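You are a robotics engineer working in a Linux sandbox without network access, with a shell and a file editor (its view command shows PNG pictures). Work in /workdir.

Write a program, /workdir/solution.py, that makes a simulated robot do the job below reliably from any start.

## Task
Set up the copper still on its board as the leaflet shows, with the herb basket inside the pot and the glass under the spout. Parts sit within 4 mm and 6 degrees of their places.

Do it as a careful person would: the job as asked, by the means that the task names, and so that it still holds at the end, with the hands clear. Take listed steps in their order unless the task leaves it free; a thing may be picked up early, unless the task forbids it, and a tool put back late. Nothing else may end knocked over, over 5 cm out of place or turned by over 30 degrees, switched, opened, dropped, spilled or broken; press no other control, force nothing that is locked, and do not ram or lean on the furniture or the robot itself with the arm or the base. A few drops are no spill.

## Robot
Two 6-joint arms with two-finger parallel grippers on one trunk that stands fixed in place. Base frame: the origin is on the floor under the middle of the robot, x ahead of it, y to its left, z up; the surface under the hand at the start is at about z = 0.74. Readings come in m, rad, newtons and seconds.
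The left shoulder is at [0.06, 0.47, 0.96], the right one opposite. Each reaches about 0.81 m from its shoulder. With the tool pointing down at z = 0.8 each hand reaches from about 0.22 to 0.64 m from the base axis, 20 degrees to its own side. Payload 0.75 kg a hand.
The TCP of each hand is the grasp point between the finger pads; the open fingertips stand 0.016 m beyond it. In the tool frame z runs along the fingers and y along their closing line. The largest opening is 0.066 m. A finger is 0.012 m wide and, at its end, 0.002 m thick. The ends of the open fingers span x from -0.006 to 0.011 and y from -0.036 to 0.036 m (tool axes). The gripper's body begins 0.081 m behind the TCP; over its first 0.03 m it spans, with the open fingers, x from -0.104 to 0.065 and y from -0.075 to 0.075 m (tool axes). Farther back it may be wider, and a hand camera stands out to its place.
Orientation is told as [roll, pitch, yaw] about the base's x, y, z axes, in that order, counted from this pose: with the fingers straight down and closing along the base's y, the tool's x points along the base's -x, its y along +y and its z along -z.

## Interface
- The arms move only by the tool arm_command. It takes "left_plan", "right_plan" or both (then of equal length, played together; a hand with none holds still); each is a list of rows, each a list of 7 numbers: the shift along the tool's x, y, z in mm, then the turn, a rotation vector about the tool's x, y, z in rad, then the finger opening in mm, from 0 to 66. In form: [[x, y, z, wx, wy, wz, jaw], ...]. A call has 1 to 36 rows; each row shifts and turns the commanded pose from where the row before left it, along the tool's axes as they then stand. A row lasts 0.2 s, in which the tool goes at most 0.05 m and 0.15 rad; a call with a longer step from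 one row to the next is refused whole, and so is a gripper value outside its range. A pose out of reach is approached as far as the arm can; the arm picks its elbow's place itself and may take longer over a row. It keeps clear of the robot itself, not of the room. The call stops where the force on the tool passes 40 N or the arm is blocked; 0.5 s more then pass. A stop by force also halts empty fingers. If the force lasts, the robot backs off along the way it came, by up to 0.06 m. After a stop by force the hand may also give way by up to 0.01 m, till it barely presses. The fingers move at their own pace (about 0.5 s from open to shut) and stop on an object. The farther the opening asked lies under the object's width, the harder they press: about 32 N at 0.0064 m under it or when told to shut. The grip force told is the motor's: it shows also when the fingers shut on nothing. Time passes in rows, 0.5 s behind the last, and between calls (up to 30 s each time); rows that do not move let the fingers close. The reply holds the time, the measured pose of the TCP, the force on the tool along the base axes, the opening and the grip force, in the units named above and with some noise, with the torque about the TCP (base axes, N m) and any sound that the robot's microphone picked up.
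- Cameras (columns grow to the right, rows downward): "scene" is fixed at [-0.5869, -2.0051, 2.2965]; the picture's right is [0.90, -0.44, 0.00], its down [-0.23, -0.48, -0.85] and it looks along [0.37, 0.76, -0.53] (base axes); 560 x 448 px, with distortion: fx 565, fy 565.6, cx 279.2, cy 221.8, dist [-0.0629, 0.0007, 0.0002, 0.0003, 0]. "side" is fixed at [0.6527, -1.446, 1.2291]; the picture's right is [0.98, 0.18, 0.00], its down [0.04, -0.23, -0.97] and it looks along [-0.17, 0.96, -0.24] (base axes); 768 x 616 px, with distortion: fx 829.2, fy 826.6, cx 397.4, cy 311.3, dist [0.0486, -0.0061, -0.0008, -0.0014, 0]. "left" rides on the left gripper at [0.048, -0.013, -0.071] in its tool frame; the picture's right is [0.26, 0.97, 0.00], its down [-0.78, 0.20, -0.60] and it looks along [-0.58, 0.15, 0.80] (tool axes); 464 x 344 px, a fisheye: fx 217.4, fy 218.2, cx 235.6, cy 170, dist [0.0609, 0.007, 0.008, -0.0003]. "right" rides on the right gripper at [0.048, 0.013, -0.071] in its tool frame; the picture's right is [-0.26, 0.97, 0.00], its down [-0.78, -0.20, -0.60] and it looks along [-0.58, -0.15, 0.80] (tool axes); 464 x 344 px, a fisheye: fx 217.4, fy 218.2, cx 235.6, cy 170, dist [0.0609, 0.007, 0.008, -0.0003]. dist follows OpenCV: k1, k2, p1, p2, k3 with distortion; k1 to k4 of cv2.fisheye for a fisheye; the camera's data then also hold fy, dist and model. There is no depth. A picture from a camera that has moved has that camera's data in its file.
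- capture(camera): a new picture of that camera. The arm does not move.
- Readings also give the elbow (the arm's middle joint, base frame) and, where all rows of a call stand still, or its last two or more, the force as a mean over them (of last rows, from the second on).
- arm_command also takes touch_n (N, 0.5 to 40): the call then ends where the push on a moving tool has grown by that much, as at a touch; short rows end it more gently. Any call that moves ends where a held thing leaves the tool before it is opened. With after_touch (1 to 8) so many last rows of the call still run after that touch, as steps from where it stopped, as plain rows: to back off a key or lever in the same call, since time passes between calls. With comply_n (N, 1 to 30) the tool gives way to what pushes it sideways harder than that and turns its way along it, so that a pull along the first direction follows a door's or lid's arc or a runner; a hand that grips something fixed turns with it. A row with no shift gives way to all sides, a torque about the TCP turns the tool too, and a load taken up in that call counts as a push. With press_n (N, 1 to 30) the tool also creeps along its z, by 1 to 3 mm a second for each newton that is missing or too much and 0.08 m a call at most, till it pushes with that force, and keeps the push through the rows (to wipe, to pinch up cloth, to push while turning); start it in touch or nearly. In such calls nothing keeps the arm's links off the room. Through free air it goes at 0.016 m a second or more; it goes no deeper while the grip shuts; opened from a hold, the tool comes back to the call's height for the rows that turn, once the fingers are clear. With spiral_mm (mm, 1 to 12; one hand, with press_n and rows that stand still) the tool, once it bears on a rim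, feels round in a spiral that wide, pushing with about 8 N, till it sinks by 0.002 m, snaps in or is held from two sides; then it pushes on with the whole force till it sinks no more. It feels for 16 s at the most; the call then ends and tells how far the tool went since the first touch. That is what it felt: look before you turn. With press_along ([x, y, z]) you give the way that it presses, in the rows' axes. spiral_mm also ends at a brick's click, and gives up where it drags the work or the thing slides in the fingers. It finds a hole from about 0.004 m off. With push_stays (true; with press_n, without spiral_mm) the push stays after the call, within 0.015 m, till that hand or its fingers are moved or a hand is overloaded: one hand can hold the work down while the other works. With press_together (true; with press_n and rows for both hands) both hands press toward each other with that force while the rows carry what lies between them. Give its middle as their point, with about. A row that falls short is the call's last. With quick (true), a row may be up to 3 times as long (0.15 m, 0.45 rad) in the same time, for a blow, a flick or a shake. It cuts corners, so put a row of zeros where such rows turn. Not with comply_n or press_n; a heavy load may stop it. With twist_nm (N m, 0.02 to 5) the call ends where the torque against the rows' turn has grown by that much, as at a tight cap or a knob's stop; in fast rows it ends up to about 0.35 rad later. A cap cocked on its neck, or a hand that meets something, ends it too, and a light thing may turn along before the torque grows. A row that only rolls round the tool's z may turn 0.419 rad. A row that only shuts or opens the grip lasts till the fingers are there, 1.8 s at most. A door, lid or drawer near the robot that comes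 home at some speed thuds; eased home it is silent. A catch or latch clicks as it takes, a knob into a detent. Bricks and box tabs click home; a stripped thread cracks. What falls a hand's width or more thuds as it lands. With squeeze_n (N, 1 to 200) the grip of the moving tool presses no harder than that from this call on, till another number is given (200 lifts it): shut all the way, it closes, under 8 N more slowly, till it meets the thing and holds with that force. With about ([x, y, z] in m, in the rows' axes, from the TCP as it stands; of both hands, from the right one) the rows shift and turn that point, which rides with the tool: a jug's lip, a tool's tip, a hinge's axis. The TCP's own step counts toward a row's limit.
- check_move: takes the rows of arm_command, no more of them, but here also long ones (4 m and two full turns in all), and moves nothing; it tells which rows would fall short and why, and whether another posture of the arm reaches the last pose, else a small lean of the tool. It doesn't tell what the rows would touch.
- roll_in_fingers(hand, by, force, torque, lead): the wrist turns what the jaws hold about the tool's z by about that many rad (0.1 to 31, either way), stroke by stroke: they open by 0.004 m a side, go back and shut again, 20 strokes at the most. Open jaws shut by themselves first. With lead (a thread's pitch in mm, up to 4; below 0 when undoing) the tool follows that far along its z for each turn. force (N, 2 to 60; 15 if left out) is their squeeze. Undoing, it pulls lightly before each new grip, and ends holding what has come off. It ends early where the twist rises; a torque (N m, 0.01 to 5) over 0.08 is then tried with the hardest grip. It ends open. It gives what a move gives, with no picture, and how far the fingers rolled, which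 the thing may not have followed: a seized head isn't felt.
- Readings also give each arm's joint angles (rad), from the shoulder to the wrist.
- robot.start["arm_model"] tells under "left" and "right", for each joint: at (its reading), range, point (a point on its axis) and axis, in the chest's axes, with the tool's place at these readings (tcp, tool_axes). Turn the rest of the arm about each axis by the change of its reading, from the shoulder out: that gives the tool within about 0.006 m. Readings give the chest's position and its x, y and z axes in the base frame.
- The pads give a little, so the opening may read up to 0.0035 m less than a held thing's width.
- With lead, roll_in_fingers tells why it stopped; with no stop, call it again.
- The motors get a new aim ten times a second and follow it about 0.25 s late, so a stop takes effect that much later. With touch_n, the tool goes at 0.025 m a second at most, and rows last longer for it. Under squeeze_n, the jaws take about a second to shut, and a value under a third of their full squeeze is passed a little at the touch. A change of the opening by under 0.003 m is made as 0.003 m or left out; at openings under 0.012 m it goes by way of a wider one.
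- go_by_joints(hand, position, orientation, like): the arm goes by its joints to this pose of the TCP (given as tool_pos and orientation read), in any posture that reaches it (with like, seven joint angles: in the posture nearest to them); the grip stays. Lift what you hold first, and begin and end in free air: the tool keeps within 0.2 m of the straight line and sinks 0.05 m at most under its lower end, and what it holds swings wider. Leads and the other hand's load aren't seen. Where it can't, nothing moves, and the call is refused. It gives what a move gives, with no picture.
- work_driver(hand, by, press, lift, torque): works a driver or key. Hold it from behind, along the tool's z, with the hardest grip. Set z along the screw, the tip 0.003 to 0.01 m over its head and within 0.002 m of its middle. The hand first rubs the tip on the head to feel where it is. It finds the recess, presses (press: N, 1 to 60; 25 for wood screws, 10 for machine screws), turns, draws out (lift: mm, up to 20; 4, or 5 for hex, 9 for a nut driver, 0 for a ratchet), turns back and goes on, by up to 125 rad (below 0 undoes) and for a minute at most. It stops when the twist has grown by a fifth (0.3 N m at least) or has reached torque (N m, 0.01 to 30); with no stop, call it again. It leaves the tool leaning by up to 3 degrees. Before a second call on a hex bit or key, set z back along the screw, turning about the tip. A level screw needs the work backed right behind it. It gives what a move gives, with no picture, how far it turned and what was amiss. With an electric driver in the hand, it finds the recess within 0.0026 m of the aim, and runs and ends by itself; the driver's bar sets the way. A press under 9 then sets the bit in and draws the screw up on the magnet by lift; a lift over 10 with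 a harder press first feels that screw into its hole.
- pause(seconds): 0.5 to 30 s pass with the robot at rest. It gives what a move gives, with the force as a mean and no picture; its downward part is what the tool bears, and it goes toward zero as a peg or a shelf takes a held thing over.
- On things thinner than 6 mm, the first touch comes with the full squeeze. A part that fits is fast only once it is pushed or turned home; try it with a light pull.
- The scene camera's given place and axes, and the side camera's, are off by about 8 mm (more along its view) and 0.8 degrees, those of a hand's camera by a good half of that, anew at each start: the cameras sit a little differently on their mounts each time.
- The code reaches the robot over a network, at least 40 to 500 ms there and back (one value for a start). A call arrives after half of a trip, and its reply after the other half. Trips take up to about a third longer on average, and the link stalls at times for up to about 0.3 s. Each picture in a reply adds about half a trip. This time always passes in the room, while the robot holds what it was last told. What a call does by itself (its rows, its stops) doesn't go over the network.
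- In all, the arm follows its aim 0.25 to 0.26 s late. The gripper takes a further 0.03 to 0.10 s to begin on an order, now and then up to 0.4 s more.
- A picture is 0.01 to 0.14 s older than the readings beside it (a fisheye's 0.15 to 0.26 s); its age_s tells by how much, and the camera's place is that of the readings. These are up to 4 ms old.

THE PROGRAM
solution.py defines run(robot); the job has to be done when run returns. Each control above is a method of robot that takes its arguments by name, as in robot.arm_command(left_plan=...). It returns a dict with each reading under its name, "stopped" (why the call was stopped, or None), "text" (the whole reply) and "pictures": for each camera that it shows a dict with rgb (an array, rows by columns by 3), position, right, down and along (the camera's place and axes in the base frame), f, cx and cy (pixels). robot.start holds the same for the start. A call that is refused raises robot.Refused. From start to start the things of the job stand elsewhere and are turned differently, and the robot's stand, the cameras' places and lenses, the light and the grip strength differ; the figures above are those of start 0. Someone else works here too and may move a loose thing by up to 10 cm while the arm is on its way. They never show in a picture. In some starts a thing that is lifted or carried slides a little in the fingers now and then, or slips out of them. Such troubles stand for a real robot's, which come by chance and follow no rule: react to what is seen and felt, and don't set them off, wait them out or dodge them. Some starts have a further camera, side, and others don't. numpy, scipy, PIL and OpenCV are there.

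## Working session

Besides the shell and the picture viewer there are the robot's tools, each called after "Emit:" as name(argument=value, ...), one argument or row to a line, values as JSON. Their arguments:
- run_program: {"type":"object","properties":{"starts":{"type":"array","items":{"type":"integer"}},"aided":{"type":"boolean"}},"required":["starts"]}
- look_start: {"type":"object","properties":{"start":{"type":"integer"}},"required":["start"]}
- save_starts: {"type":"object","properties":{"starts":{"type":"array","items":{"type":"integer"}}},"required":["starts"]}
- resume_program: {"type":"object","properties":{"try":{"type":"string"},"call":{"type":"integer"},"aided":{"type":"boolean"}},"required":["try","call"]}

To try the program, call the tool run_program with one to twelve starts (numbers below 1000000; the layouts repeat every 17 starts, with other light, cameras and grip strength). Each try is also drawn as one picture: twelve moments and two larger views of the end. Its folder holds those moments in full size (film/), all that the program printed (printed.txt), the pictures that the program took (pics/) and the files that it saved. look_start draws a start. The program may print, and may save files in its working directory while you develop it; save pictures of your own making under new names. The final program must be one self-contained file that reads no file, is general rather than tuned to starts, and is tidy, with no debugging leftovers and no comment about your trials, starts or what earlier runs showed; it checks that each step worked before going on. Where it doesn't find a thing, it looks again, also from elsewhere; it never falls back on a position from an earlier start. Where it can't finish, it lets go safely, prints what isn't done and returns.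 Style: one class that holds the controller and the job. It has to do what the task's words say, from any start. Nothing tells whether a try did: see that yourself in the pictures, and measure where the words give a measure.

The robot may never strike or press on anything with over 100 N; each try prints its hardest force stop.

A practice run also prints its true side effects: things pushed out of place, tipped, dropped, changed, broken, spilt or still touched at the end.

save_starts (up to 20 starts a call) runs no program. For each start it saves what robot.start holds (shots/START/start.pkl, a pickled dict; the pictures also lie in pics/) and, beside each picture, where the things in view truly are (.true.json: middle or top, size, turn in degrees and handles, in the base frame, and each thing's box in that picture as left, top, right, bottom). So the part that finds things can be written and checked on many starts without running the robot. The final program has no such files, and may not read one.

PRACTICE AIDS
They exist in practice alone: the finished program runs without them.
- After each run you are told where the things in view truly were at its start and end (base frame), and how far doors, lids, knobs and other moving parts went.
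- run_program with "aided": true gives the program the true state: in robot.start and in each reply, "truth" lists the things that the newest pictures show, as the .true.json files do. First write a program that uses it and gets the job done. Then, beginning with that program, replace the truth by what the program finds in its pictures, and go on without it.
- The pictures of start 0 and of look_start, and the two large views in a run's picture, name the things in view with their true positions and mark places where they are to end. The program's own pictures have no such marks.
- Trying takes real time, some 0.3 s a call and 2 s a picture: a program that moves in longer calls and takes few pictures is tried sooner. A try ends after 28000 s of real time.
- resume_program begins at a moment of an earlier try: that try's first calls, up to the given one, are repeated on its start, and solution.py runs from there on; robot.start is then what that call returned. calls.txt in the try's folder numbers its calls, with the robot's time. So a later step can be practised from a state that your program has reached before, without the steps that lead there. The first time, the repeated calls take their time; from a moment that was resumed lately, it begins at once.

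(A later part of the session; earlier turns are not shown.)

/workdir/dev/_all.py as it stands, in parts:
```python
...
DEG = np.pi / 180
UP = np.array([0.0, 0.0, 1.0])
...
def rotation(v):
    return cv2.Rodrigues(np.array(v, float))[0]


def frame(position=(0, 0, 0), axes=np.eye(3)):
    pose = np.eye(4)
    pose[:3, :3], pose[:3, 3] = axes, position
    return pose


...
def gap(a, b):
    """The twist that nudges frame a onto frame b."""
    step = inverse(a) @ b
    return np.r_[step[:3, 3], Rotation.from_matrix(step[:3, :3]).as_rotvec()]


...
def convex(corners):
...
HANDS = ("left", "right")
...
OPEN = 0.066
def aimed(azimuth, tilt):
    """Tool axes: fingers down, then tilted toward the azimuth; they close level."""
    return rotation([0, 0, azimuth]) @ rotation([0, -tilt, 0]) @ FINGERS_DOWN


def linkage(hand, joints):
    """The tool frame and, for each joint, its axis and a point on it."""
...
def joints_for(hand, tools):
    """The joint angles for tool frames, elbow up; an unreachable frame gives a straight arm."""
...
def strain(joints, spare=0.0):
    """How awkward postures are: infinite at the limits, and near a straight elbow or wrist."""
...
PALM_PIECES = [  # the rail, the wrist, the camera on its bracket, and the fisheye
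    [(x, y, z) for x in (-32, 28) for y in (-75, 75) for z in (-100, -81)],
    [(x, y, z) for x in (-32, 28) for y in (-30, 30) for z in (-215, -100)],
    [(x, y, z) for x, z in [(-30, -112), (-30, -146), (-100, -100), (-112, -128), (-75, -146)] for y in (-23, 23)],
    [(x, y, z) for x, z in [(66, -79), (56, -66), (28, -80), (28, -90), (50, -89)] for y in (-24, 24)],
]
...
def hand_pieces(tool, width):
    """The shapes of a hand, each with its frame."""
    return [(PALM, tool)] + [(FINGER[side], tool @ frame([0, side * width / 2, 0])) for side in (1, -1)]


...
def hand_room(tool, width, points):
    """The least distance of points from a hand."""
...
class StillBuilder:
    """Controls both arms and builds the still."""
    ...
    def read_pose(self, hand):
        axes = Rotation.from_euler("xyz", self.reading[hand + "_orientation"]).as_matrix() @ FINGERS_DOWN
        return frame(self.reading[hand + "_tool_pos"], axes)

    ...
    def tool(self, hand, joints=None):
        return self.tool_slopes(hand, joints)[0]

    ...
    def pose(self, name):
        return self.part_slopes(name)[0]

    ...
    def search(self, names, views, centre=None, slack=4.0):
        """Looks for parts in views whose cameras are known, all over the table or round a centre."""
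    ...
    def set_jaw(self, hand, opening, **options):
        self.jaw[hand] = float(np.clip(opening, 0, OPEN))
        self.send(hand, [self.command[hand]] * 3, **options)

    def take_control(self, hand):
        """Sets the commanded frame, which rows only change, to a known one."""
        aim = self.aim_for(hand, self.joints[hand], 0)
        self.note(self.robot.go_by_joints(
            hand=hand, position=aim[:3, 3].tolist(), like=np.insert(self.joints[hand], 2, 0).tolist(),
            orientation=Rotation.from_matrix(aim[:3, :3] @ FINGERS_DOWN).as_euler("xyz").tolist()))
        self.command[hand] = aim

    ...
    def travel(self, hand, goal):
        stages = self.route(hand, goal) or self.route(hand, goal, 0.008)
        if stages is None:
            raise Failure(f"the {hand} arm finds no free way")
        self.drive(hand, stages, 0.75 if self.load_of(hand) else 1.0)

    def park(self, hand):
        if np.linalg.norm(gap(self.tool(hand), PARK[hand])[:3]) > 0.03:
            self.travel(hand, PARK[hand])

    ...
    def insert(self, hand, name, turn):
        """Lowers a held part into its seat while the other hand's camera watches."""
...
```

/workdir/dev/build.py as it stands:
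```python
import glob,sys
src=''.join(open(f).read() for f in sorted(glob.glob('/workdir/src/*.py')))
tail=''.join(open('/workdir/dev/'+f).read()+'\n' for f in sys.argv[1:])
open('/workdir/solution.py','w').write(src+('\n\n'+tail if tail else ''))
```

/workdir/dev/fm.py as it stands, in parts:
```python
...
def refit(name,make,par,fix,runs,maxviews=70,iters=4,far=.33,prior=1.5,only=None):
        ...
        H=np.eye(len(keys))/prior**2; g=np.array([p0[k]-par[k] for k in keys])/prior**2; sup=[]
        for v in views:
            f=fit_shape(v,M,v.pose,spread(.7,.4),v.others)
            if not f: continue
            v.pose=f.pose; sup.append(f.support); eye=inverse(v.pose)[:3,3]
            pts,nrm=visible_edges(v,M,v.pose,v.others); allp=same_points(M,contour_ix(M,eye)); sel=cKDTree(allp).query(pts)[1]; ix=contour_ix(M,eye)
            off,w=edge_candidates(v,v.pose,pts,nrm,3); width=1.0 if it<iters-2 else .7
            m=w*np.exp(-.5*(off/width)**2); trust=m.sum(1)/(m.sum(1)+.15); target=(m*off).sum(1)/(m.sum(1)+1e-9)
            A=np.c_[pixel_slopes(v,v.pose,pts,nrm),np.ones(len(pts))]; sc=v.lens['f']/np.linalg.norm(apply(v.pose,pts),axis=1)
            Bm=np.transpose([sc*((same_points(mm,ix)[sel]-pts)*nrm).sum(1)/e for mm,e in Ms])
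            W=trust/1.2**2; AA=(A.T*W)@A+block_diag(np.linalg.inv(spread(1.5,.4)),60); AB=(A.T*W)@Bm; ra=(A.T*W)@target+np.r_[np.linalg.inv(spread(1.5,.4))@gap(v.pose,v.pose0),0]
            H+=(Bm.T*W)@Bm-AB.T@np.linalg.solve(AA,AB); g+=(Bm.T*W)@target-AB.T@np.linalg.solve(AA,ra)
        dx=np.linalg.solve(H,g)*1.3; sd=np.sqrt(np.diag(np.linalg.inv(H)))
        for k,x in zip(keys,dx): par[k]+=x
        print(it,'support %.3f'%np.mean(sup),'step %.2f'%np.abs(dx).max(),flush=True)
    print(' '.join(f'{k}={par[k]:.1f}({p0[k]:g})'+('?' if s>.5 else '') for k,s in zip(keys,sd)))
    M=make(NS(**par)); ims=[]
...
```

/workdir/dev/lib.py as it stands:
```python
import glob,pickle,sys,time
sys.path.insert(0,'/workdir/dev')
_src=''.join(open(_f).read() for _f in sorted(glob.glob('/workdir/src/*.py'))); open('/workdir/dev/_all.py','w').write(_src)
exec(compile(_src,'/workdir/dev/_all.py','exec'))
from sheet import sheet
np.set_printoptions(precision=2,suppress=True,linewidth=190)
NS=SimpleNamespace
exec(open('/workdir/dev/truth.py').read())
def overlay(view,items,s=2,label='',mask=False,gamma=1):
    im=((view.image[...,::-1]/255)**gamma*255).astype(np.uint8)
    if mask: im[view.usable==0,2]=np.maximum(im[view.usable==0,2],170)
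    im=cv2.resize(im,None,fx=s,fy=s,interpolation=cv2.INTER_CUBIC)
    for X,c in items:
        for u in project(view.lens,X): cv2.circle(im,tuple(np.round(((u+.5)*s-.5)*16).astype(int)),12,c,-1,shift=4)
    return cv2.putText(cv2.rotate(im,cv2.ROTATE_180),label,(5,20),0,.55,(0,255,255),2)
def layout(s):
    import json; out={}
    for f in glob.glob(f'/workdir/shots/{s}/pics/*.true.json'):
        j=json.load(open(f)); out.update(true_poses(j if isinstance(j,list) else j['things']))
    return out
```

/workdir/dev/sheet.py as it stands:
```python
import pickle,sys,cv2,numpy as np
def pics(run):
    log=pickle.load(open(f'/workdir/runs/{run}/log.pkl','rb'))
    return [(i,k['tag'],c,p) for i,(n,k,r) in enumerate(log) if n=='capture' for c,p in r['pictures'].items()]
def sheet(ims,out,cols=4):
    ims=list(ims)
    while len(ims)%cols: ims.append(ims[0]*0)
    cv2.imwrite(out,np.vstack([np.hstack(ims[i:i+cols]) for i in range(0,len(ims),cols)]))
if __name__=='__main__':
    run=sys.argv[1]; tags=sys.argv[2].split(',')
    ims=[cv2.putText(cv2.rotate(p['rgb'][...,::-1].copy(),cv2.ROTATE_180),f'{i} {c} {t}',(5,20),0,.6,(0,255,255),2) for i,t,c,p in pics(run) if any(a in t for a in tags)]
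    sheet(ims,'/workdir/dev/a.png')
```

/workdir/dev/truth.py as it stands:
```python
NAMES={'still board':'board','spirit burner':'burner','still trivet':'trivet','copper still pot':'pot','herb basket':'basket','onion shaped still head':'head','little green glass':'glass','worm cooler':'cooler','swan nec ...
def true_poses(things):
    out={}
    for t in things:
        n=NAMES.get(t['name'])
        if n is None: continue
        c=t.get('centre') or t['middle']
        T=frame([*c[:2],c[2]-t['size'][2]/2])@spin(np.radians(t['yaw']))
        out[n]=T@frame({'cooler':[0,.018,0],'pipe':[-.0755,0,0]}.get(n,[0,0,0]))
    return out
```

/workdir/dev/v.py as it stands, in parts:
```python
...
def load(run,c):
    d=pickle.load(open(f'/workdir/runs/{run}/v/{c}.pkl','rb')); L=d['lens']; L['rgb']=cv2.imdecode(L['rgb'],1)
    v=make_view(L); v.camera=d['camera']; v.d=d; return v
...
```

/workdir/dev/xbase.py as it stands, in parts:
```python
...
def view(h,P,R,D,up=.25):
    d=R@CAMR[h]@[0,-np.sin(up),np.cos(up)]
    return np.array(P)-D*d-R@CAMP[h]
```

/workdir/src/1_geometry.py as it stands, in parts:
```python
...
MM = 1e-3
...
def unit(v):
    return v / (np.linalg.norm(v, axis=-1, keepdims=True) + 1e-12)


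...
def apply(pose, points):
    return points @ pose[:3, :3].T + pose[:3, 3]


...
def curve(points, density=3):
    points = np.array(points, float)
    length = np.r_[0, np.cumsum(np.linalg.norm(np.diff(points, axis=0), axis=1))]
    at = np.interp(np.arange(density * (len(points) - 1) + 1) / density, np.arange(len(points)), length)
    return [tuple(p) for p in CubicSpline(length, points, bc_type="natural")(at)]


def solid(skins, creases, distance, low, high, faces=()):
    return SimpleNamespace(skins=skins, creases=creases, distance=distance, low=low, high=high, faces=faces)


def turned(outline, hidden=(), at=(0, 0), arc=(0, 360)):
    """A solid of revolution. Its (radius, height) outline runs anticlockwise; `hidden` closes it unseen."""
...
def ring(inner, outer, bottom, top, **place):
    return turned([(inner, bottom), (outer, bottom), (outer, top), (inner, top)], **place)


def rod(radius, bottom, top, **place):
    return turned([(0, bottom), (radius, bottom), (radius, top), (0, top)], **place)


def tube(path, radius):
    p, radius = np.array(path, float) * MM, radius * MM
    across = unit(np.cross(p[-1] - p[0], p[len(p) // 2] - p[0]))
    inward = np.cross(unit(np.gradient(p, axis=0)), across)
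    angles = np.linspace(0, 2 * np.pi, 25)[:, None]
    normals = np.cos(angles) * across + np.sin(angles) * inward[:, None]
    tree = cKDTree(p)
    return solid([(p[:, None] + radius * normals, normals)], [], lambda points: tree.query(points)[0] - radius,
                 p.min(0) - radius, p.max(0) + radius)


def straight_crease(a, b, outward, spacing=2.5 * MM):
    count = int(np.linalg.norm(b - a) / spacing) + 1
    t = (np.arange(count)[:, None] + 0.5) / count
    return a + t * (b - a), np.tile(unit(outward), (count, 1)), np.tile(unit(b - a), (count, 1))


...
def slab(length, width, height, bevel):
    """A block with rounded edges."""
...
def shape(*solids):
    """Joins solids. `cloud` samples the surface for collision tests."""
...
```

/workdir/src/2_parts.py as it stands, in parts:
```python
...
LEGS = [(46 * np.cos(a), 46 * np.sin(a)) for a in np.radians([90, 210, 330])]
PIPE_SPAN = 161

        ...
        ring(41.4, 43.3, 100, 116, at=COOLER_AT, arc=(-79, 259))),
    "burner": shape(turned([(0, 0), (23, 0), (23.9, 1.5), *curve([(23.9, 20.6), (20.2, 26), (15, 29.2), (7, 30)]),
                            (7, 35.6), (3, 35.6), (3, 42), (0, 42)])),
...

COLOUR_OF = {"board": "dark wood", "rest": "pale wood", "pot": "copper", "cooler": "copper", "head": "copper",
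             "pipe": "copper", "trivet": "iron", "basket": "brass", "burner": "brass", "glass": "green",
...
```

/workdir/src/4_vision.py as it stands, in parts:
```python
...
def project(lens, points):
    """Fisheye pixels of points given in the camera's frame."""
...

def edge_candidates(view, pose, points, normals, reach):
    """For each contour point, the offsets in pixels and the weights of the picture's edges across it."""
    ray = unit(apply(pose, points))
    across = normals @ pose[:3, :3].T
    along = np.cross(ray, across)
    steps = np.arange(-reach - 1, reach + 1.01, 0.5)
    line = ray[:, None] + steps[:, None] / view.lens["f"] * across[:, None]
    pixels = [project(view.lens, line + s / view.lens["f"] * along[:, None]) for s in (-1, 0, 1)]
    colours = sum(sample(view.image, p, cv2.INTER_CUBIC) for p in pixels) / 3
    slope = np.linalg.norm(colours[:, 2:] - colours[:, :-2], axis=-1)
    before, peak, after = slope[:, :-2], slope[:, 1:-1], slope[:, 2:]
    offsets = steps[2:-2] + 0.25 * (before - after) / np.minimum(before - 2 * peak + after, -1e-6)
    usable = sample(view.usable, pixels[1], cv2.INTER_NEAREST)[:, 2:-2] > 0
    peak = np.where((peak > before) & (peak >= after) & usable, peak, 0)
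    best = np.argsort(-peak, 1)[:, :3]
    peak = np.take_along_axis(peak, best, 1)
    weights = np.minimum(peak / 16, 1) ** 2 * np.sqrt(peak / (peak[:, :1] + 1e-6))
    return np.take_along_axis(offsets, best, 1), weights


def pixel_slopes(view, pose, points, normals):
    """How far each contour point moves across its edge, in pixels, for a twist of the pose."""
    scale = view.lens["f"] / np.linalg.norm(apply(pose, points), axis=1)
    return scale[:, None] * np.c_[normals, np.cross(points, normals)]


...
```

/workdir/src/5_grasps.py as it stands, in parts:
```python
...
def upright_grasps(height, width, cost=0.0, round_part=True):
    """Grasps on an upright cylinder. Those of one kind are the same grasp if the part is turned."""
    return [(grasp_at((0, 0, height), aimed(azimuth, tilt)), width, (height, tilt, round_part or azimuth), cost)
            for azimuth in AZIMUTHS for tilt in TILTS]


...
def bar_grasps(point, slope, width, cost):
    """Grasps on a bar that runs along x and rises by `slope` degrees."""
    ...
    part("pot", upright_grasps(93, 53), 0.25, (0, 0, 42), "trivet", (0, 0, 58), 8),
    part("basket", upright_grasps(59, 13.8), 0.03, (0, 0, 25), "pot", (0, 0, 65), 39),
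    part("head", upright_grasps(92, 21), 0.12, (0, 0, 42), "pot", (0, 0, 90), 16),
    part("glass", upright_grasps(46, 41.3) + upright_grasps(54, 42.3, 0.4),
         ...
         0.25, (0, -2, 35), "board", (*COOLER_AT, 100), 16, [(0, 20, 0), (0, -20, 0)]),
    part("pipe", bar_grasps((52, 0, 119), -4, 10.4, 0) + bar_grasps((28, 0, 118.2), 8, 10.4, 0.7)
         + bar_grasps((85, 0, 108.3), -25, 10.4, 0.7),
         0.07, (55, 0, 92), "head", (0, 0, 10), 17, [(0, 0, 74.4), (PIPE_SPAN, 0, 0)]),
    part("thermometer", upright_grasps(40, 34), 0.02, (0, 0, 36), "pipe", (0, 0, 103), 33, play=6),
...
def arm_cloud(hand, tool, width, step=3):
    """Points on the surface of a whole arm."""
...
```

View /workdir/dev/a.png

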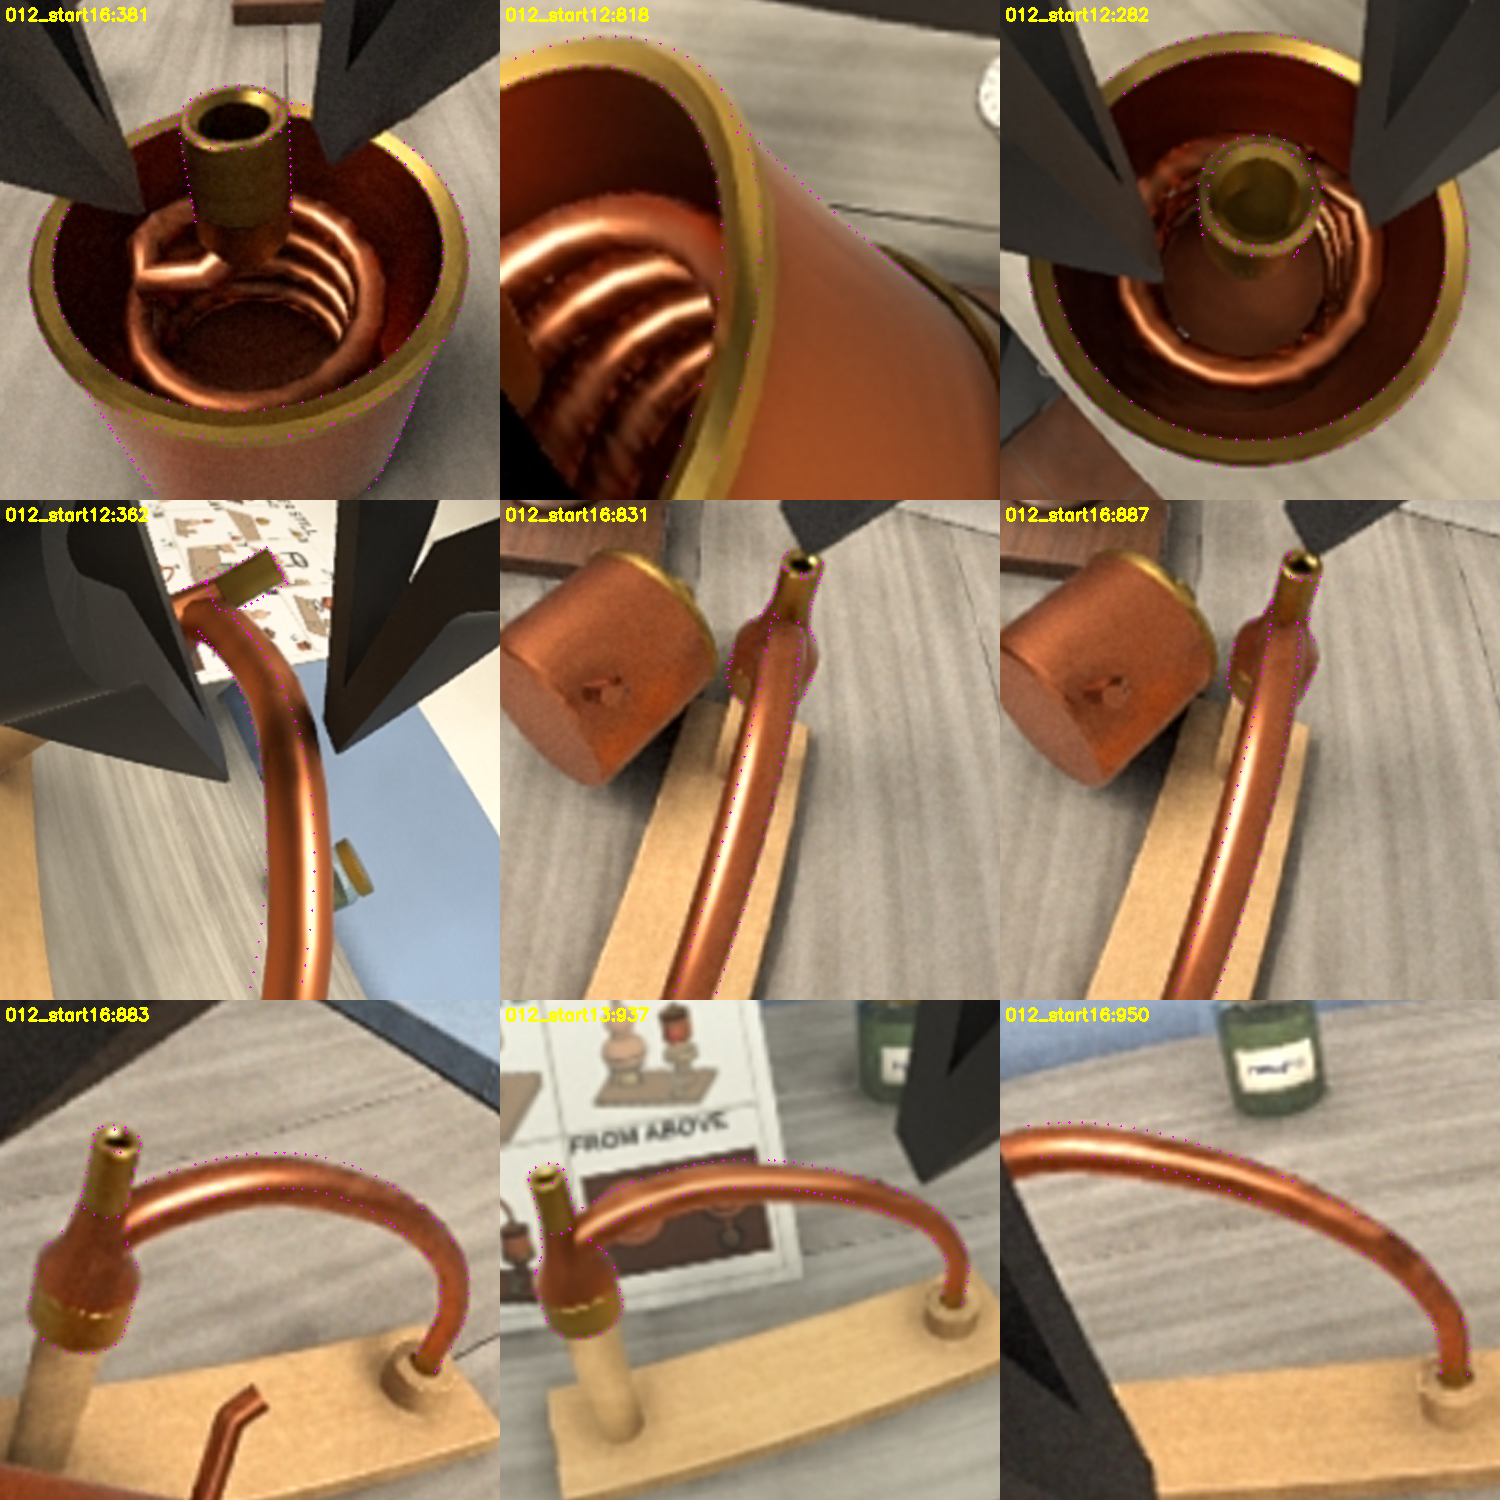

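```bash
cd /workdir; export OMP_NUM_THREADS=1 OPENBLAS_NUM_THREADS=1; python - <<'EOF'
import re
s=open('src/1_geometry.py').read()
a=s.index('def tube('); b=s.index('def straight_crease')
s=s[:a]+'''def tube(path, first_radius, last_radius):
    p, radii = np.array(path, float) * MM, np.linspace(first_radius, last_radius, len(path)) * MM
    across = unit(np.cross(p[-1] - p[0], p[len(p) // 2] - p[0]))
    inward = np.cross(unit(np.gradient(p, axis=0)), across)
    angles = np.linspace(0, 2 * np.pi, 25)[:, None]
    normals = np.cos(angles) * across + np.sin(angles) * inward[:, None]
    tree = cKDTree(p)

    def distance(points):
        far, nearest = tree.query(points)
        return far - radii[nearest]

    return solid([(p[:, None] + radii[:, None, None] * normals, normals)], [], distance,
                 p.min(0) - radii.max(), p.max(0) + radii.max())


'''+s[b:]
open('src/1_geometry.py','w').write(s)

s=open('src/2_parts.py').read()
a=s.index('    "burner": shape'); b=s.index('COLOUR_OF')
s=s[:a]+'''    "burner": shape(turned([(0, 0), (23.4, 0), (24.1, 1.2), *curve([(24.1, 20.7), (20.1, 26), (15, 28.8), (7, 29.3)]),
                            (7, 35.3), (2.9, 35.3), (2.9, 42), (0, 42)])),
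    "trivet": shape(ring(42.3, 49.9, 54.4, 66), *[rod(3.3, 0, 54.4, at=leg) for leg in LEGS]),
    "pot": shape(turned([(0, 0), *curve([(40.9, 0), (53.7, 10), (59.3, 24), (60.4, 38), (57.2, 52), (48, 66),
                                         (35.6, 76.2), (26.4, 80.4)]), (26.4, 104), (24.6, 104)],
                        hidden=[(24.6, 55), (0, 55)])),
    "basket": shape(turned([(0, 0), (23.2, 0), (23.2, 38.2), (27.2, 38.2), (27.2, 39.4), (20.5, 39.4)],
                           hidden=[(20.5, 2), (0, 2)]),
                    turned([(2.2, 34), (2.2, 46), (4.1, 46), (7, 48.3), (7, 61.7), (4.9, 64), (0, 64)],
                           hidden=[(0, 2), (2.2, 2)])),
    "head": shape(turned([(28, 0), (30.1, 0), *curve([(30.1, 16), (38.6, 25), (40.2, 38), (37.1, 51), (25.5, 63),
                                                      (16.2, 73), (10.7, 79.5)]), (10.7, 102), (7.7, 102)],
                         hidden=[(7.7, 70), (0, 70), (0, 45), (28, 40)])),
    "glass": shape(turned([(0, 0), (18, 0), (21.8, 55)], hidden=[(20, 55), (16.5, 7), (0, 7)])),
    "cooler": shape(turned([(0, 0), (39.8, 0), (39.8, 69.5), (41.3, 72.2), (36.7, 72.2)], hidden=[(37, 55), (0, 55)]),
                    turned([(9, 75), (9, 97), (7, 97)], hidden=[(7, 55), (9, 55)]),
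                    tube(curve([(0, -39, 9.9), (0, -50, 9.9), (0, -60, 9.7), (0, -67, 8.6), (0, -72.9, 4.9)], 4),
                         3.5, 3.5)),
    "pipe": shape(turned([(11.8, 74), (14.7, 74), (14.7, 92), (8.8, 103.2), (6.4, 116), (6, 116.2), (6, 136),
                          (3.5, 136)], hidden=[(3.5, 106), (0, 106), (0, 90), (11.8, 90)]),
                  tube(curve([(4, 0, 110.5), (25, 0, 117.2), (55, 0, 117.8), (90, 0, 106), (117.3, 0, 89),
                              (149.7, 0, 60), (160, 0, 32), (PIPE_SPAN, 0, 14)], 10), 5.5, 5),
                  turned([(0, 0), (5, 0), (5, 14)], hidden=[(4, 20), (0, 20)], at=(PIPE_SPAN, 0))),
    "thermometer": shape(turned([(0, 33.5), (17, 33.5), (17, 40.5), (16.3, 42), (0, 42)]), rod(1.7, 0, 33.5)),
    "holder": shape(turned([(0, 0), (20, 0), (20, 4.5), (8.8, 4.5), (8.8, 27), (0, 27)])),
    "rest": shape(slab(220, 60, 12, 3), rod(10.6, 12, 102, at=(-80, 0)), ring(6.3, 13, 12, 24.2, at=(80, 0))),
}

'''+s[b:]
s=s.replace("PIPE_SPAN = 161","PIPE_SPAN = 160")
open('src/2_parts.py','w').write(s)

s=open('src/4_vision.py').read()
s=s.replace('''def edge_candidates(view''','''def resolution(view, pose, points):
    """Pixels per metre at each point; up close, no finer than the shapes are true."""
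    return np.minimum(view.lens["f"] / np.linalg.norm(apply(pose, points), axis=1), 1.6 / MM)


def edge_candidates(view''')
s=s.replace('''    ray = unit(apply(pose, points))
    across = normals @ pose[:3, :3].T
    along = np.cross(ray, across)
    steps = np.arange(-reach - 1, reach + 1.01, 0.5)
    line = ray[:, None] + steps[:, None] / view.lens["f"] * across[:, None]
    pixels = [project(view.lens, line + s / view.lens["f"] * along[:, None]) for s in (-1, 0, 1)]
''','''    middle = apply(pose, points)
    across = normals @ pose[:3, :3].T / resolution(view, pose, points)[:, None]
    along = np.cross(unit(middle), across)
    steps = np.arange(-reach - 1, reach + 1.01, 0.5)
    line = middle[:, None] + steps[:, None] * across[:, None]
    pixels = [project(view.lens, line + s * along[:, None]) for s in (-1, 0, 1)]
''')
s=s.replace('''    scale = view.lens["f"] / np.linalg.norm(apply(pose, points), axis=1)
    return scale[:, None] * np.c_''','''    return resolution(view, pose, points)[:, None] * np.c_''')
open('src/4_vision.py','w').write(s)

s=open('src/5_grasps.py').read()
s=s.replace('upright_grasps(59, 13.8), 0.03, (0, 0, 25), "pot", (0, 0, 65), 39','upright_grasps(57, 14), 0.03, (0, 0, 25), "pot", (0, 0, 66), 38')
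s=s.replace('"pot", (0, 0, 90), 16','"pot", (0, 0, 92), 13.5').replace('"head", (0, 0, 10), 17, [(0, 0, 74.4)','"head", (0, 0, 12), 17, [(0, 0, 74)')
open('src/5_grasps.py','w').write(s)
s=open('dev/fm.py').read()
s=s.replace("sc=v.lens['f']/np.linalg.norm(apply(v.pose,pts),axis=1)","sc=resolution(v,v.pose,pts)")
open('dev/fm.py','w').write(s)
s=open('dev/fr.py').read()
s=re.sub(r'\npipe=".*?"',lambda m:'\npipe="shape(turned([(11.8,~b=74),(~c=14.7,~b),(~c,~92),(~8.8,103.2),(~6.4,116),(~w=6,116.2),(~w,136),(3.5,136)],hidden=[(3.5,106),(0,106),(0,90),(11.8,90)]),tube(curve([(4,0,~109),(25,0,~116),(50,0,~117),(75,0,~111.5),(100,0,~100),(125,0,~83),(~147,0,60),(~158,0,36),(160,0,18)],10),~6.3,~r=5),turned([(0,0),(~r,0),(~r,18)],hidden=[(4,22),(0,22)],at=(160,0)))"',s,count=1)
open('dev/fr.py','w').write(s)
EOF
cd dev; python fr.py pipe; cd ..;  L(){ awk -v a=$2 -v b=$3 '$1>=a && $1<=b' runs/012_start$1/log.txt | cut -c1-175; }; L 13 325 340 | sed 's/look.*| grip/ /'; python - <<'EOF'
import sys; sys.path.insert(0,'/workdir/dev')
from lib import *
D=[d for d in pickle.load(open('runs/012_start13/st/drives.pkl','rb')) if d['n'] in range(62,72)]
for d in D: print(d['n'],d['hand'],d['want'],d.get('q1'))
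ql=[d for d in D if d['hand']=='left' and d['n']<69][-1]['q1']; qr=[d for d in D if d['hand']=='right'][1]['q0']; qw=[d for d in D if d['hand']=='right'][0]['want']
A=linkage('left',ql)
for q in (qr,qw):
    B=linkage('right',q); print(A.tool[:3,3],A.wrist,B.tool[:3,3],B.wrist,hand_room(B.tool,OPEN,arm_cloud('left',A.tool,.047,1)),cKDTree(arm_cloud('left',A.tool,.047,1)).query(arm_cloud('right',B.tool,OPEN,1))[0].min())
EOF
```

```text
pipe 70 views 0 support 0.754 step 3.15 5 support 0.871 step 0.05
shape(turned([(11.8,74.7),(14.6,74.7),(14.6,92.8),(8.6,103.2),(6.5,116),(6,116.2),(6,136),(3.5,136)],hidden=[(3.5,106),(0,106),(0,90),(11.8,90)]),tube(curve([(4,0,108),(25,0,115.4),(50,0,117),(75,0,110.5),(100,0,100.4),(125,0,84.8),(149.7,0,60),(160.1,0,36),(160,0,18)],10),7.3,4.6),turned([(0,0),(4.6,0),(4.6,18)],hidden=[(4,22),(0,22)],at=(160,0)))
325 t577    (0.3 -0.3 92.1) w20.7 | seat (-0.3 0.0 2.9) lean 1.4 | true z908 tilt 1 d(-0.3 -1.1 1.8)
326 t577    (0.1 -0.2 92.3) w20.7 | seat (0.4 -0.4 2.3) lean 1.3 | true z908 tilt 1 d(0.4 -1.5 1.1)
329 t580    (0.2 -0.2 92.1) w20.7 | seat (-0.7 0.8 21.8) lean 0.2 | true z928 tilt 0 d(1.2 -2.4 0.7)
330 t580    (0.2 -0.2 92.1) w20.7 | seat (-0.4 0.4 21.7) lean 0.3 | true z928 tilt 1 d(1.5 -2.8 0.6)
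332 t582    (0.3 -0.3 92.1) w20.7 | seat (-0.2 0.1 19.2) lean 0.2 | true z925 tilt 1 d(1.7 -2.1 1.1)
333 t582    (0.3 -0.2 92.1) w20.7 | seat (-0.1 -0.2 18.8) lean 0.2 | true z925 tilt 1 d(1.8 -2.3 0.7)
333 t582 LOWER left head
335 t584    (0.2 -0.2 92.1) w20.7 | seat (0.3 -1.0 13.0) lean 0.1 | true z919 tilt 1 d(1.2 -3.2 0.8)
336 t584    (0.2 -0.2 92.1) w20.7 | seat (0.6 -1.1 12.9) lean 0.2 | true z919 tilt 1 d(1.5 -3.3 0.8)
338 t586    (0.5 -0.3 92.0) w20.7 | seat (0.0 0.6 3.5) lean 0.5 | true z909 tilt 0 d(0.9 -2.5 1.4)
339 t586    (0.4 -0.2 92.1) w20.7 | seat (0.2 0.5 3.1) lean 0.4 | true z909 tilt 0 d(1.1 -2.7 1.0)
62 right [ 0.54  0.55  1.69  1.26  1.02 -2.05] [ 0.55  0.55  1.69  1.26  1.02 -2.05]
64 left [ 0.84  0.81  1.2  -0.08  0.88  0.03] [ 0.84  0.81  1.21 -0.08  0.88  0.03]
65 left [ 0.84  0.81  1.2  -0.08  0.88  0.03] [ 0.84  0.82  1.2  -0.08  0.88  0.03]
66 left [ 0.84  0.81  1.2  -0.08  0.88  0.03] [ 0.84  0.82  1.2  -0.08  0.89  0.03]
68 right [ 1.35  0.57  1.24 -0.74  0.84  1.2 ] None
70 right [ 0.15 -0.59  2.   -0.02  1.39  0.02] [ 0.13 -0.6   2.01  0.01  1.39  0.01]
71 left [ 0.84  0.8   1.19 -0.08  0.91  0.03] [ 0.84  0.8   1.19 -0.07  0.91  0.02]
[0.46 0.05 0.8 ] [0.42 0.08 0.99] [ 0.4  -0.08  0.89] [ 0.44 -0.24  1.  ] 0.03 0.044766720654293775
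[0.46 0.05 0.8 ] [0.42 0.08 0.99] [ 0.4  -0.08  0.89] [ 0.44 -0.24  1.  ] 0.03 0.04596493591881139
```

View /workdir/dev/m_pipe.png

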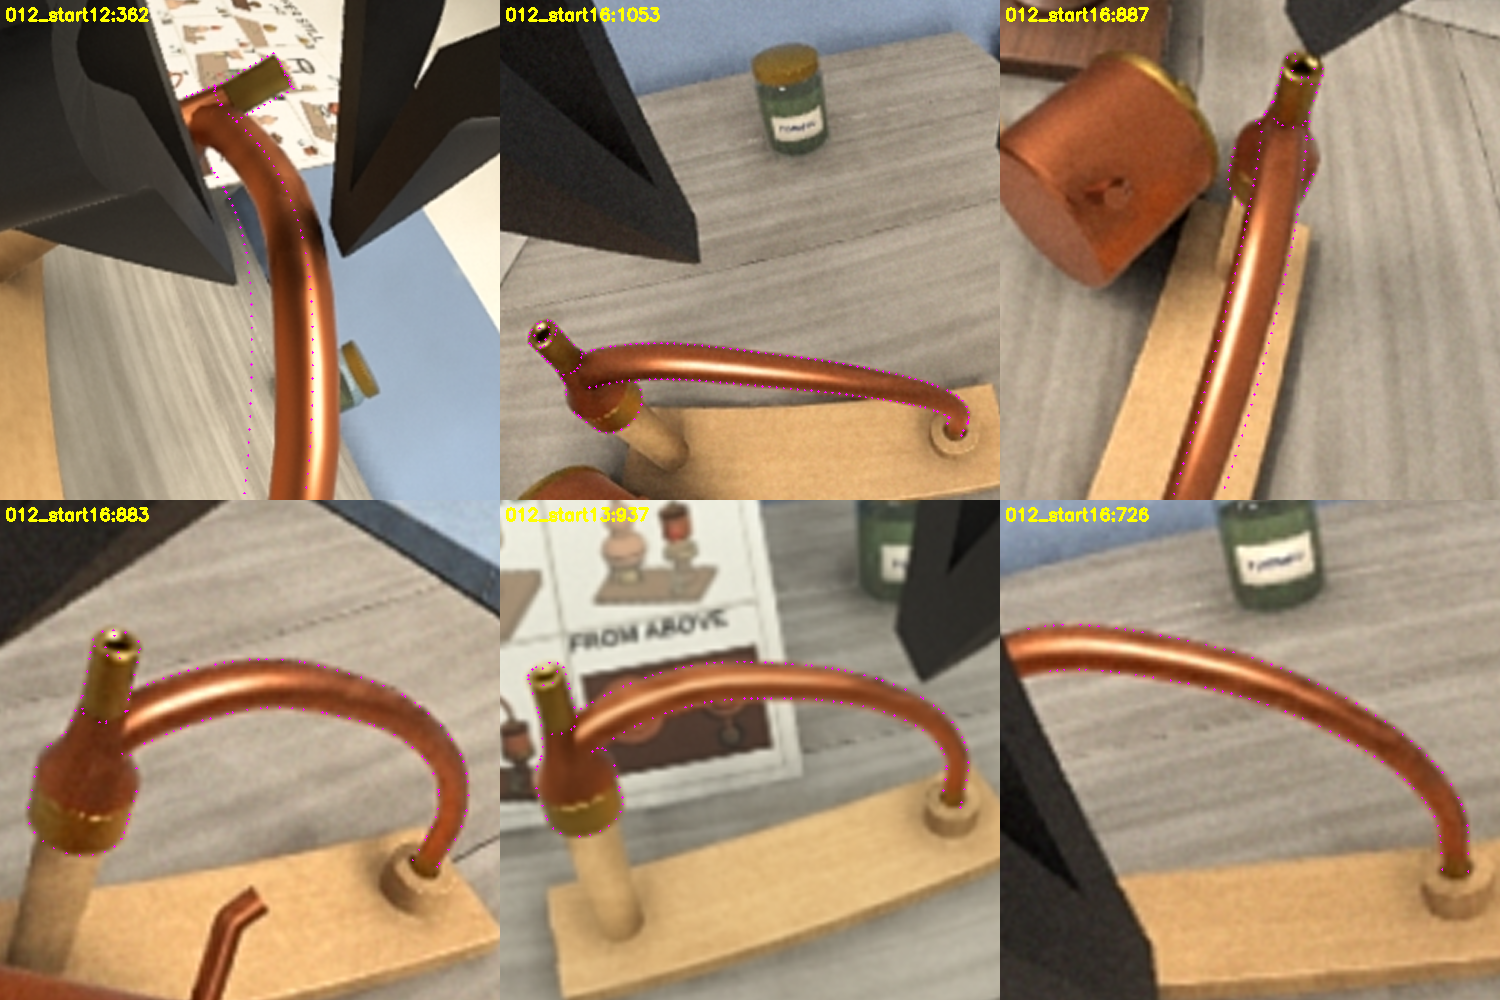

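```bash
cd /workdir; python - <<'EOF'
s=open('src/2_parts.py').read()
a=s.index('    "pipe": shape'); b=s.index('    "thermometer": shape')
s=s[:a]+'''    "pipe": shape(turned([(11.8, 74.5), (14.7, 74.5), (14.7, 92.8), (8.6, 103.2), (6.5, 116), (6, 116.2), (6, 136),
                          (3.5, 136)], hidden=[(3.5, 106), (0, 106), (0, 90), (11.8, 90)]),
                  tube(curve([(4, 0, 108), (25, 0, 115.4), (50, 0, 117), (75, 0, 110.8), (100, 0, 100.4),
                              (125, 0, 84.8), (149.7, 0, 60), (160, 0, 36), (PIPE_SPAN, 0, 18)], 10), 7.3, 4.7),
                  turned([(0, 0), (4.8, 0), (4.8, 18)], hidden=[(4, 22), (0, 22)], at=(PIPE_SPAN, 0))),
'''+s[b:]
open('src/2_parts.py','w').write(s)
s=open('src/5_grasps.py').read()
s=s.replace("bar_grasps((52, 0, 119), -4, 10.4, 0) + bar_grasps((28, 0, 118.2), 8, 10.4, 0.7)","bar_grasps((52, 0, 116.8), -7, 13.2, 0) + bar_grasps((28, 0, 116), 10, 13.9, 0.7)").replace("bar_grasps((85, 0, 108.3), -25, 10.4, 0.7)","bar_grasps((85, 0, 107.1), -22, 12.3, 0.7)").replace("[(0, 0, 74)","[(0, 0, 74.5)")
open('src/5_grasps.py','w').write(s)
EOF
cat > dev/tail_probe.py <<'EOF'
import pickle,re
def run(robot):
    B=StillBuilder(robot); rng=np.random.default_rng(int(abs(robot.start['left_tool_pos'][0])*1e5)); out=[]
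    for h in HANDS: B.take_control(h)
    B.park('right')
    for k,(az,t,w) in enumerate([(-60,20,.066),(-70,65,.014),(-30,45,.04)]):
        B.jaw['left']=w; B.travel('left',frame([.45,.0,1.02],aimed(az*DEG,t*DEG))); B.set_jaw('left',w)
        L=B.command['left']; cl=arm_cloud('left',L,w,1); n=0
        while n<60:
            T=frame(L[:3,3]+rng.uniform(-.13,.13,3)*[1,1,.8]+[0,-.05,.04],aimed(rng.uniform(-30,130)*DEG,rng.uniform(0,90)*DEG)@rotation([0,0,rng.choice([0,0,rng.uniform(-1.5,1.5)])]))
            if not -.002<hand_room(T,OPEN,cl)<.01: continue
            d=unit(unit(apply(T,-UP*.1)-apply(L,-UP*.08))+[0,-.7,0]); Ts=np.array([frame(d*s)@T for s in np.linspace(.12,0,25)])
            if not np.isfinite(strain(joints_for('right',Ts),.05)).all(): continue
            fr=[B.command['right'],*Ts]; rows=[[*(gap(a,b)/[MM,MM,MM,1,1,1]).tolist(),66.] for a,b in zip(fr,fr[1:])]
            r=robot.check_move(right_plan=rows); n+=1; out.append((L,B.read_pose('left'),w,Ts,r['text']))
    pickle.dump(out,open('probe.pkl','wb')); print(out[0][-1][:600])
EOF
python dev/build.py tail_probe.py
```

```text
(no output)
```

Emit:
run_program(
  starts=[0],
  aided=true,
)

```text
start 0: the program ran to its end; ended at 85 s after 189 calls; force stops 0; side effects: none; picture: runs/013_start0/film.png
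truly, at the start (base frame, m): still board middle [0.473, -0.024, 0.798], turned -165.0 degrees; spirit burner middle [0.437, 0.195, 0.761], turned -146.0 degrees; still trivet middle [0.335, 0.319, 0.773], turned -83.0 degrees; copper still pot middle [0.519, 0.336, 0.792], turned -175.0 degrees; herb basket middle [0.747, 0.358, 0.772], turned -114.0 degrees; onion shaped still head middle [0.662, 0.184, 0.791], turned -108.0 degrees; little green glass middle [0.349, -0.208, 0.767], turned -179.0 degrees; worm cooler middle [0.421, -0.415, 0.788], turned -83.0 degrees; swan neck pipe middle [0.545, -0.333, 0.82], turned -86.0 degrees; dial thermometer middle [0.636, -0.302, 0.761], turned 118.0 degrees; thermometer holder middle [0.465, -0.285, 0.753], turned -90.0 degrees; pipe rest middle [0.546, -0.338, 0.791], turned -86.0 degrees
truly, at the end (base frame, m): still board middle [0.473, -0.024, 0.798], turned -165.0 degrees; spirit burner middle [0.437, 0.195, 0.761], turned -146.0 degrees; still trivet middle [0.335, 0.319, 0.773], turned -83.0 degrees; copper still pot middle [0.519, 0.336, 0.792], turned -175.0 degrees; herb basket middle [0.747, 0.358, 0.772], turned -114.0 degrees; onion shaped still head middle [0.662, 0.184, 0.791], turned -108.0 degrees; little green glass middle [0.349, -0.208, 0.767], turned -179.0 degrees; worm cooler middle [0.421, -0.415, 0.788], turned -83.0 degrees; swan neck pipe middle [0.545, -0.333, 0.82], turned -86.0 degrees; dial thermometer middle [0.636, -0.302, 0.761], turned 118.0 degrees; thermometer holder middle [0.465, -0.285, 0.753], turned -90.0 degrees; leaflet middle [0.837, -0.001, 0.873], turned -87.0 degrees; pipe rest middle [0.546, -0.338, 0.791], turned -86.0 degrees
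every row is in reach
```

```bash
cd /workdir; export OMP_NUM_THREADS=1; cat > dev/q1.py <<'EOF'
from lib import *
import re,collections
O=pickle.load(open('/workdir/runs/013_start0/probe.pkl','rb'))
print(collections.Counter(re.sub(r'[\d.]+','#',o[-1])[:150] for o in O).most_common(6))
pieces=[shape(convex(p)).cloud for p in PALM_PIECES]
def clouds(h,T,w):
    c=linkage(h,joints_for(h,T))
    return dict(rail=apply(T,pieces[0]),wrist=apply(T,pieces[1]),brack=apply(T,pieces[2]),eye=apply(T,pieces[3]),fing=np.concatenate([apply(p,m.cloud) for m,p in hand_pieces(T,w)[1:]]))
for L,Lr,w,Ts,txt in O[::3]:
    m=re.search(r'row (\d+)[^;]*other arm',txt); k=int(m.group(1))-1 if m else 24
    a,b=clouds('left',L,w),clouds('right',Ts[min(k,24)],OPEN)
    d={(i,j):cKDTree(a[i]).query(b[j])[0].min() for i in a for j in b}
    print('HIT' if m else 'ok ',k,'w%.0f'%(w*1e3),' '.join(f'{i}-{j}:{v*1e3:.0f}' for (i,j),v in sorted(d.items(),key=lambda x:x[1])[:4]),'tcp %.0f'%(np.linalg.norm(L[:3,3]-Ts[min(k,24)][:3,3])*1e3))
EOF
python dev/q1.py
```

```text
[('every row is in reach', 172), ('right hand would fall short: row # (row #: the arm would meet the other arm; short by # m and # rad; no clear posture reaches the last pose from here;', 2), ('right hand would fall short: row #, #, #, #, #, #, #, #, #, #, #, #, #, #, #, #, #, #, #, #, #, #, #, #, # (row #: joint # at its end (# is at the sho', 2), ('right hand would fall short: row # (row #: the arm would meet the other arm; short by # m and # rad; another posture of the arm reaches the last pose)', 1), ("right hand would fall short: row # (row #: the arm can't take that pose from this posture; short by # m and # rad; another posture of the arm reaches ", 1), ("right hand would fall short: row #, #, # (row #: the arm can't take that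 pose from this posture; short by # m and # rad; another posture of the arm re", 1)]
ok  24 w66 rail-fing:1 fing-fing:2 wrist-fing:4 wrist-rail:25 tcp 128
ok  24 w66 rail-fing:5 fing-fing:14 brack-fing:42 wrist-fing:47 tcp 160
ok  24 w66 rail-fing:9 brack-rail:13 fing-fing:20 brack-fing:21 tcp 165
ok  24 w66 rail-brack:5 fing-fing:13 fing-brack:16 rail-rail:19 tcp 92
ok  24 w66 brack-fing:1 brack-rail:50 brack-eye:65 rail-fing:68 tcp 169
ok  24 w66 rail-brack:1 fing-brack:2 brack-brack:15 wrist-brack:19 tcp 66
ok  24 w66 rail-fing:6 fing-fing:10 rail-rail:11 brack-brack:22 tcp 95
ok  24 w66 fing-fing:6 fing-rail:28 rail-rail:39 brack-rail:43 tcp 62
ok  24 w66 brack-fing:8 rail-fing:19 fing-fing:23 wrist-fing:42 tcp 131
ok  24 w66 fing-fing:3 rail-fing:7 rail-rail:16 fing-rail:24 tcp 123
ok  24 w66 fing-fing:9 brack-brack:51 rail-fing:56 fing-rail:61 tcp 58
ok  24 w66 rail-fing:3 fing-fing:12 brack-rail:28 brack-fing:36 tcp 140
ok  24 w66 brack-fing:3 rail-fing:8 wrist-fing:15 fing-fing:17 tcp 127
ok  24 w66 rail-brack:3 fing-brack:14 fing-fing:24 fing-rail:29 tcp 116
ok  24 w66 brack-brack:11 rail-brack:38 fing-fing:40 fing-brack:48 tcp 77
ok  24 w66 brack-fing:7 rail-fing:11 wrist-fing:17 fing-fing:31 tcp 113
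ok  24 w66 fing-fing:3 brack-rail:8 rail-fing:14 brack-fing:17 tcp 127
ok  24 w66 fing-fing:10 brack-brack:31 rail-fing:43 brack-rail:48 tcp 66
ok  24 w66 fing-fing:6 rail-fing:17 eye-fing:33 rail-rail:40 tcp 62
ok  24 w66 rail-fing:1 fing-fing:2 brack-fing:3 wrist-fing:4 tcp 103
ok  24 w14 fing-fing:1 fing-rail:1 rail-rail:40 rail-wrist:42 tcp 92
ok  24 w14 brack-fing:2 wrist-fing:41 rail-fing:47 fing-fing:54 tcp 166
ok  24 w14 rail-fing:0 rail-rail:10 brack-brack:26 fing-fing:35 tcp 113
ok  24 w14 fing-fing:14 rail-fing:87 fing-eye:97 fing-rail:97 tcp 38
ok  24 w14 rail-fing:2 fing-fing:14 wrist-fing:23 brack-fing:31 tcp 95
ok  24 w14 fing-fing:1 rail-fing:35 eye-fing:52 fing-eye:59 tcp 40
ok  24 w14 brack-fing:4 fing-fing:38 rail-fing:42 wrist-fing:55 tcp 126
ok  24 w14 brack-rail:2 brack-fing:10 fing-eye:19 rail-rail:23 tcp 105
ok  24 w14 fing-rail:2 fing-fing:4 fing-eye:12 fing-wrist:31 tcp 89
ok  24 w14 rail-fing:2 wrist-fing:3 fing-fing:9 brack-fing:24 tcp 97
ok  24 w14 brack-fing:6 brack-rail:56 rail-fing:65 wrist-fing:65 tcp 146
ok  24 w14 fing-fing:3 rail-brack:10 wrist-brack:12 brack-brack:13 tcp 102
ok  24 w14 fing-fing:2 fing-rail:70 rail-fing:82 fing-eye:82 tcp 56
ok  24 w14 fing-fing:9 eye-fing:37 fing-rail:37 fing-eye:49 tcp 35
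ok  24 w14 fing-fing:10 fing-rail:12 fing-wrist:56 fing-eye:57 tcp 112
ok  24 w14 fing-fing:8 rail-fing:26 eye-fing:45 wrist-fing:57 tcp 58
ok  24 w14 fing-fing:2 rail-fing:10 eye-fing:37 wrist-fing:44 tcp 98
ok  24 w14 rail-fing:4 fing-fing:6 wrist-fing:38 fing-eye:46 tcp 106
ok  24 w14 wrist-fing:1 brack-fing:2 rail-fing:17 fing-fing:21 tcp 122
ok  24 w14 fing-fing:2 fing-rail:54 brack-brack:62 fing-eye:64 tcp 37
ok  24 w40 rail-rail:2 fing-fing:6 rail-fing:6 fing-rail:19 tcp 75
ok  24 w40 rail-fing:9 fing-fing:20 brack-rail:40 wrist-fing:48 tcp 129
ok  24 w40 brack-fing:2 rail-fing:6 wrist-fing:6 fing-fing:12 tcp 136
ok  24 w40 fing-rail:2 fing-fing:12 rail-rail:14 brack-rail:25 tcp 78
ok  24 w40 brack-fing:9 rail-fing:14 wrist-fing:18 fing-fing:21 tcp 150
HIT 24 w40 wrist-brack:7 rail-brack:7 fing-brack:18 rail-rail:26 tcp 143
ok  24 w40 rail-brack:8 fing-brack:29 rail-rail:37 rail-fing:38 tcp 101
ok  24 w40 rail-fing:2 fing-fing:4 brack-rail:16 rail-eye:20 tcp 120
ok  24 w40 brack-fing:3 rail-fing:18 brack-rail:22 wrist-fing:26 tcp 123
ok  24 w40 fing-fing:8 fing-rail:10 rail-brack:34 fing-brack:37 tcp 121
ok  24 w40 rail-fing:1 fing-fing:18 wrist-fing:40 brack-fing:42 tcp 112
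ok  24 w40 eye-fing:3 rail-fing:20 wrist-brack:25 wrist-fing:25 tcp 126
ok  24 w40 rail-fing:4 fing-fing:23 brack-fing:40 wrist-fing:43 tcp 116
ok  24 w40 rail-fing:10 fing-fing:32 wrist-fing:54 brack-fing:61 tcp 156
ok  24 w40 rail-rail:6 fing-rail:10 rail-fing:18 fing-fing:21 tcp 149
ok  24 w40 rail-fing:7 wrist-fing:17 fing-fing:18 eye-fing:38 tcp 125
ok  24 w40 fing-fing:3 rail-fing:18 brack-rail:24 fing-rail:25 tcp 48
ok  24 w40 fing-fing:2 rail-fing:7 wrist-fing:34 brack-fing:40 tcp 98
ok  24 w40 fing-rail:5 fing-fing:15 rail-wrist:22 rail-rail:27 tcp 132
ok  24 w40 rail-fing:6 fing-fing:12 rail-rail:46 wrist-fing:54 tcp 99
```

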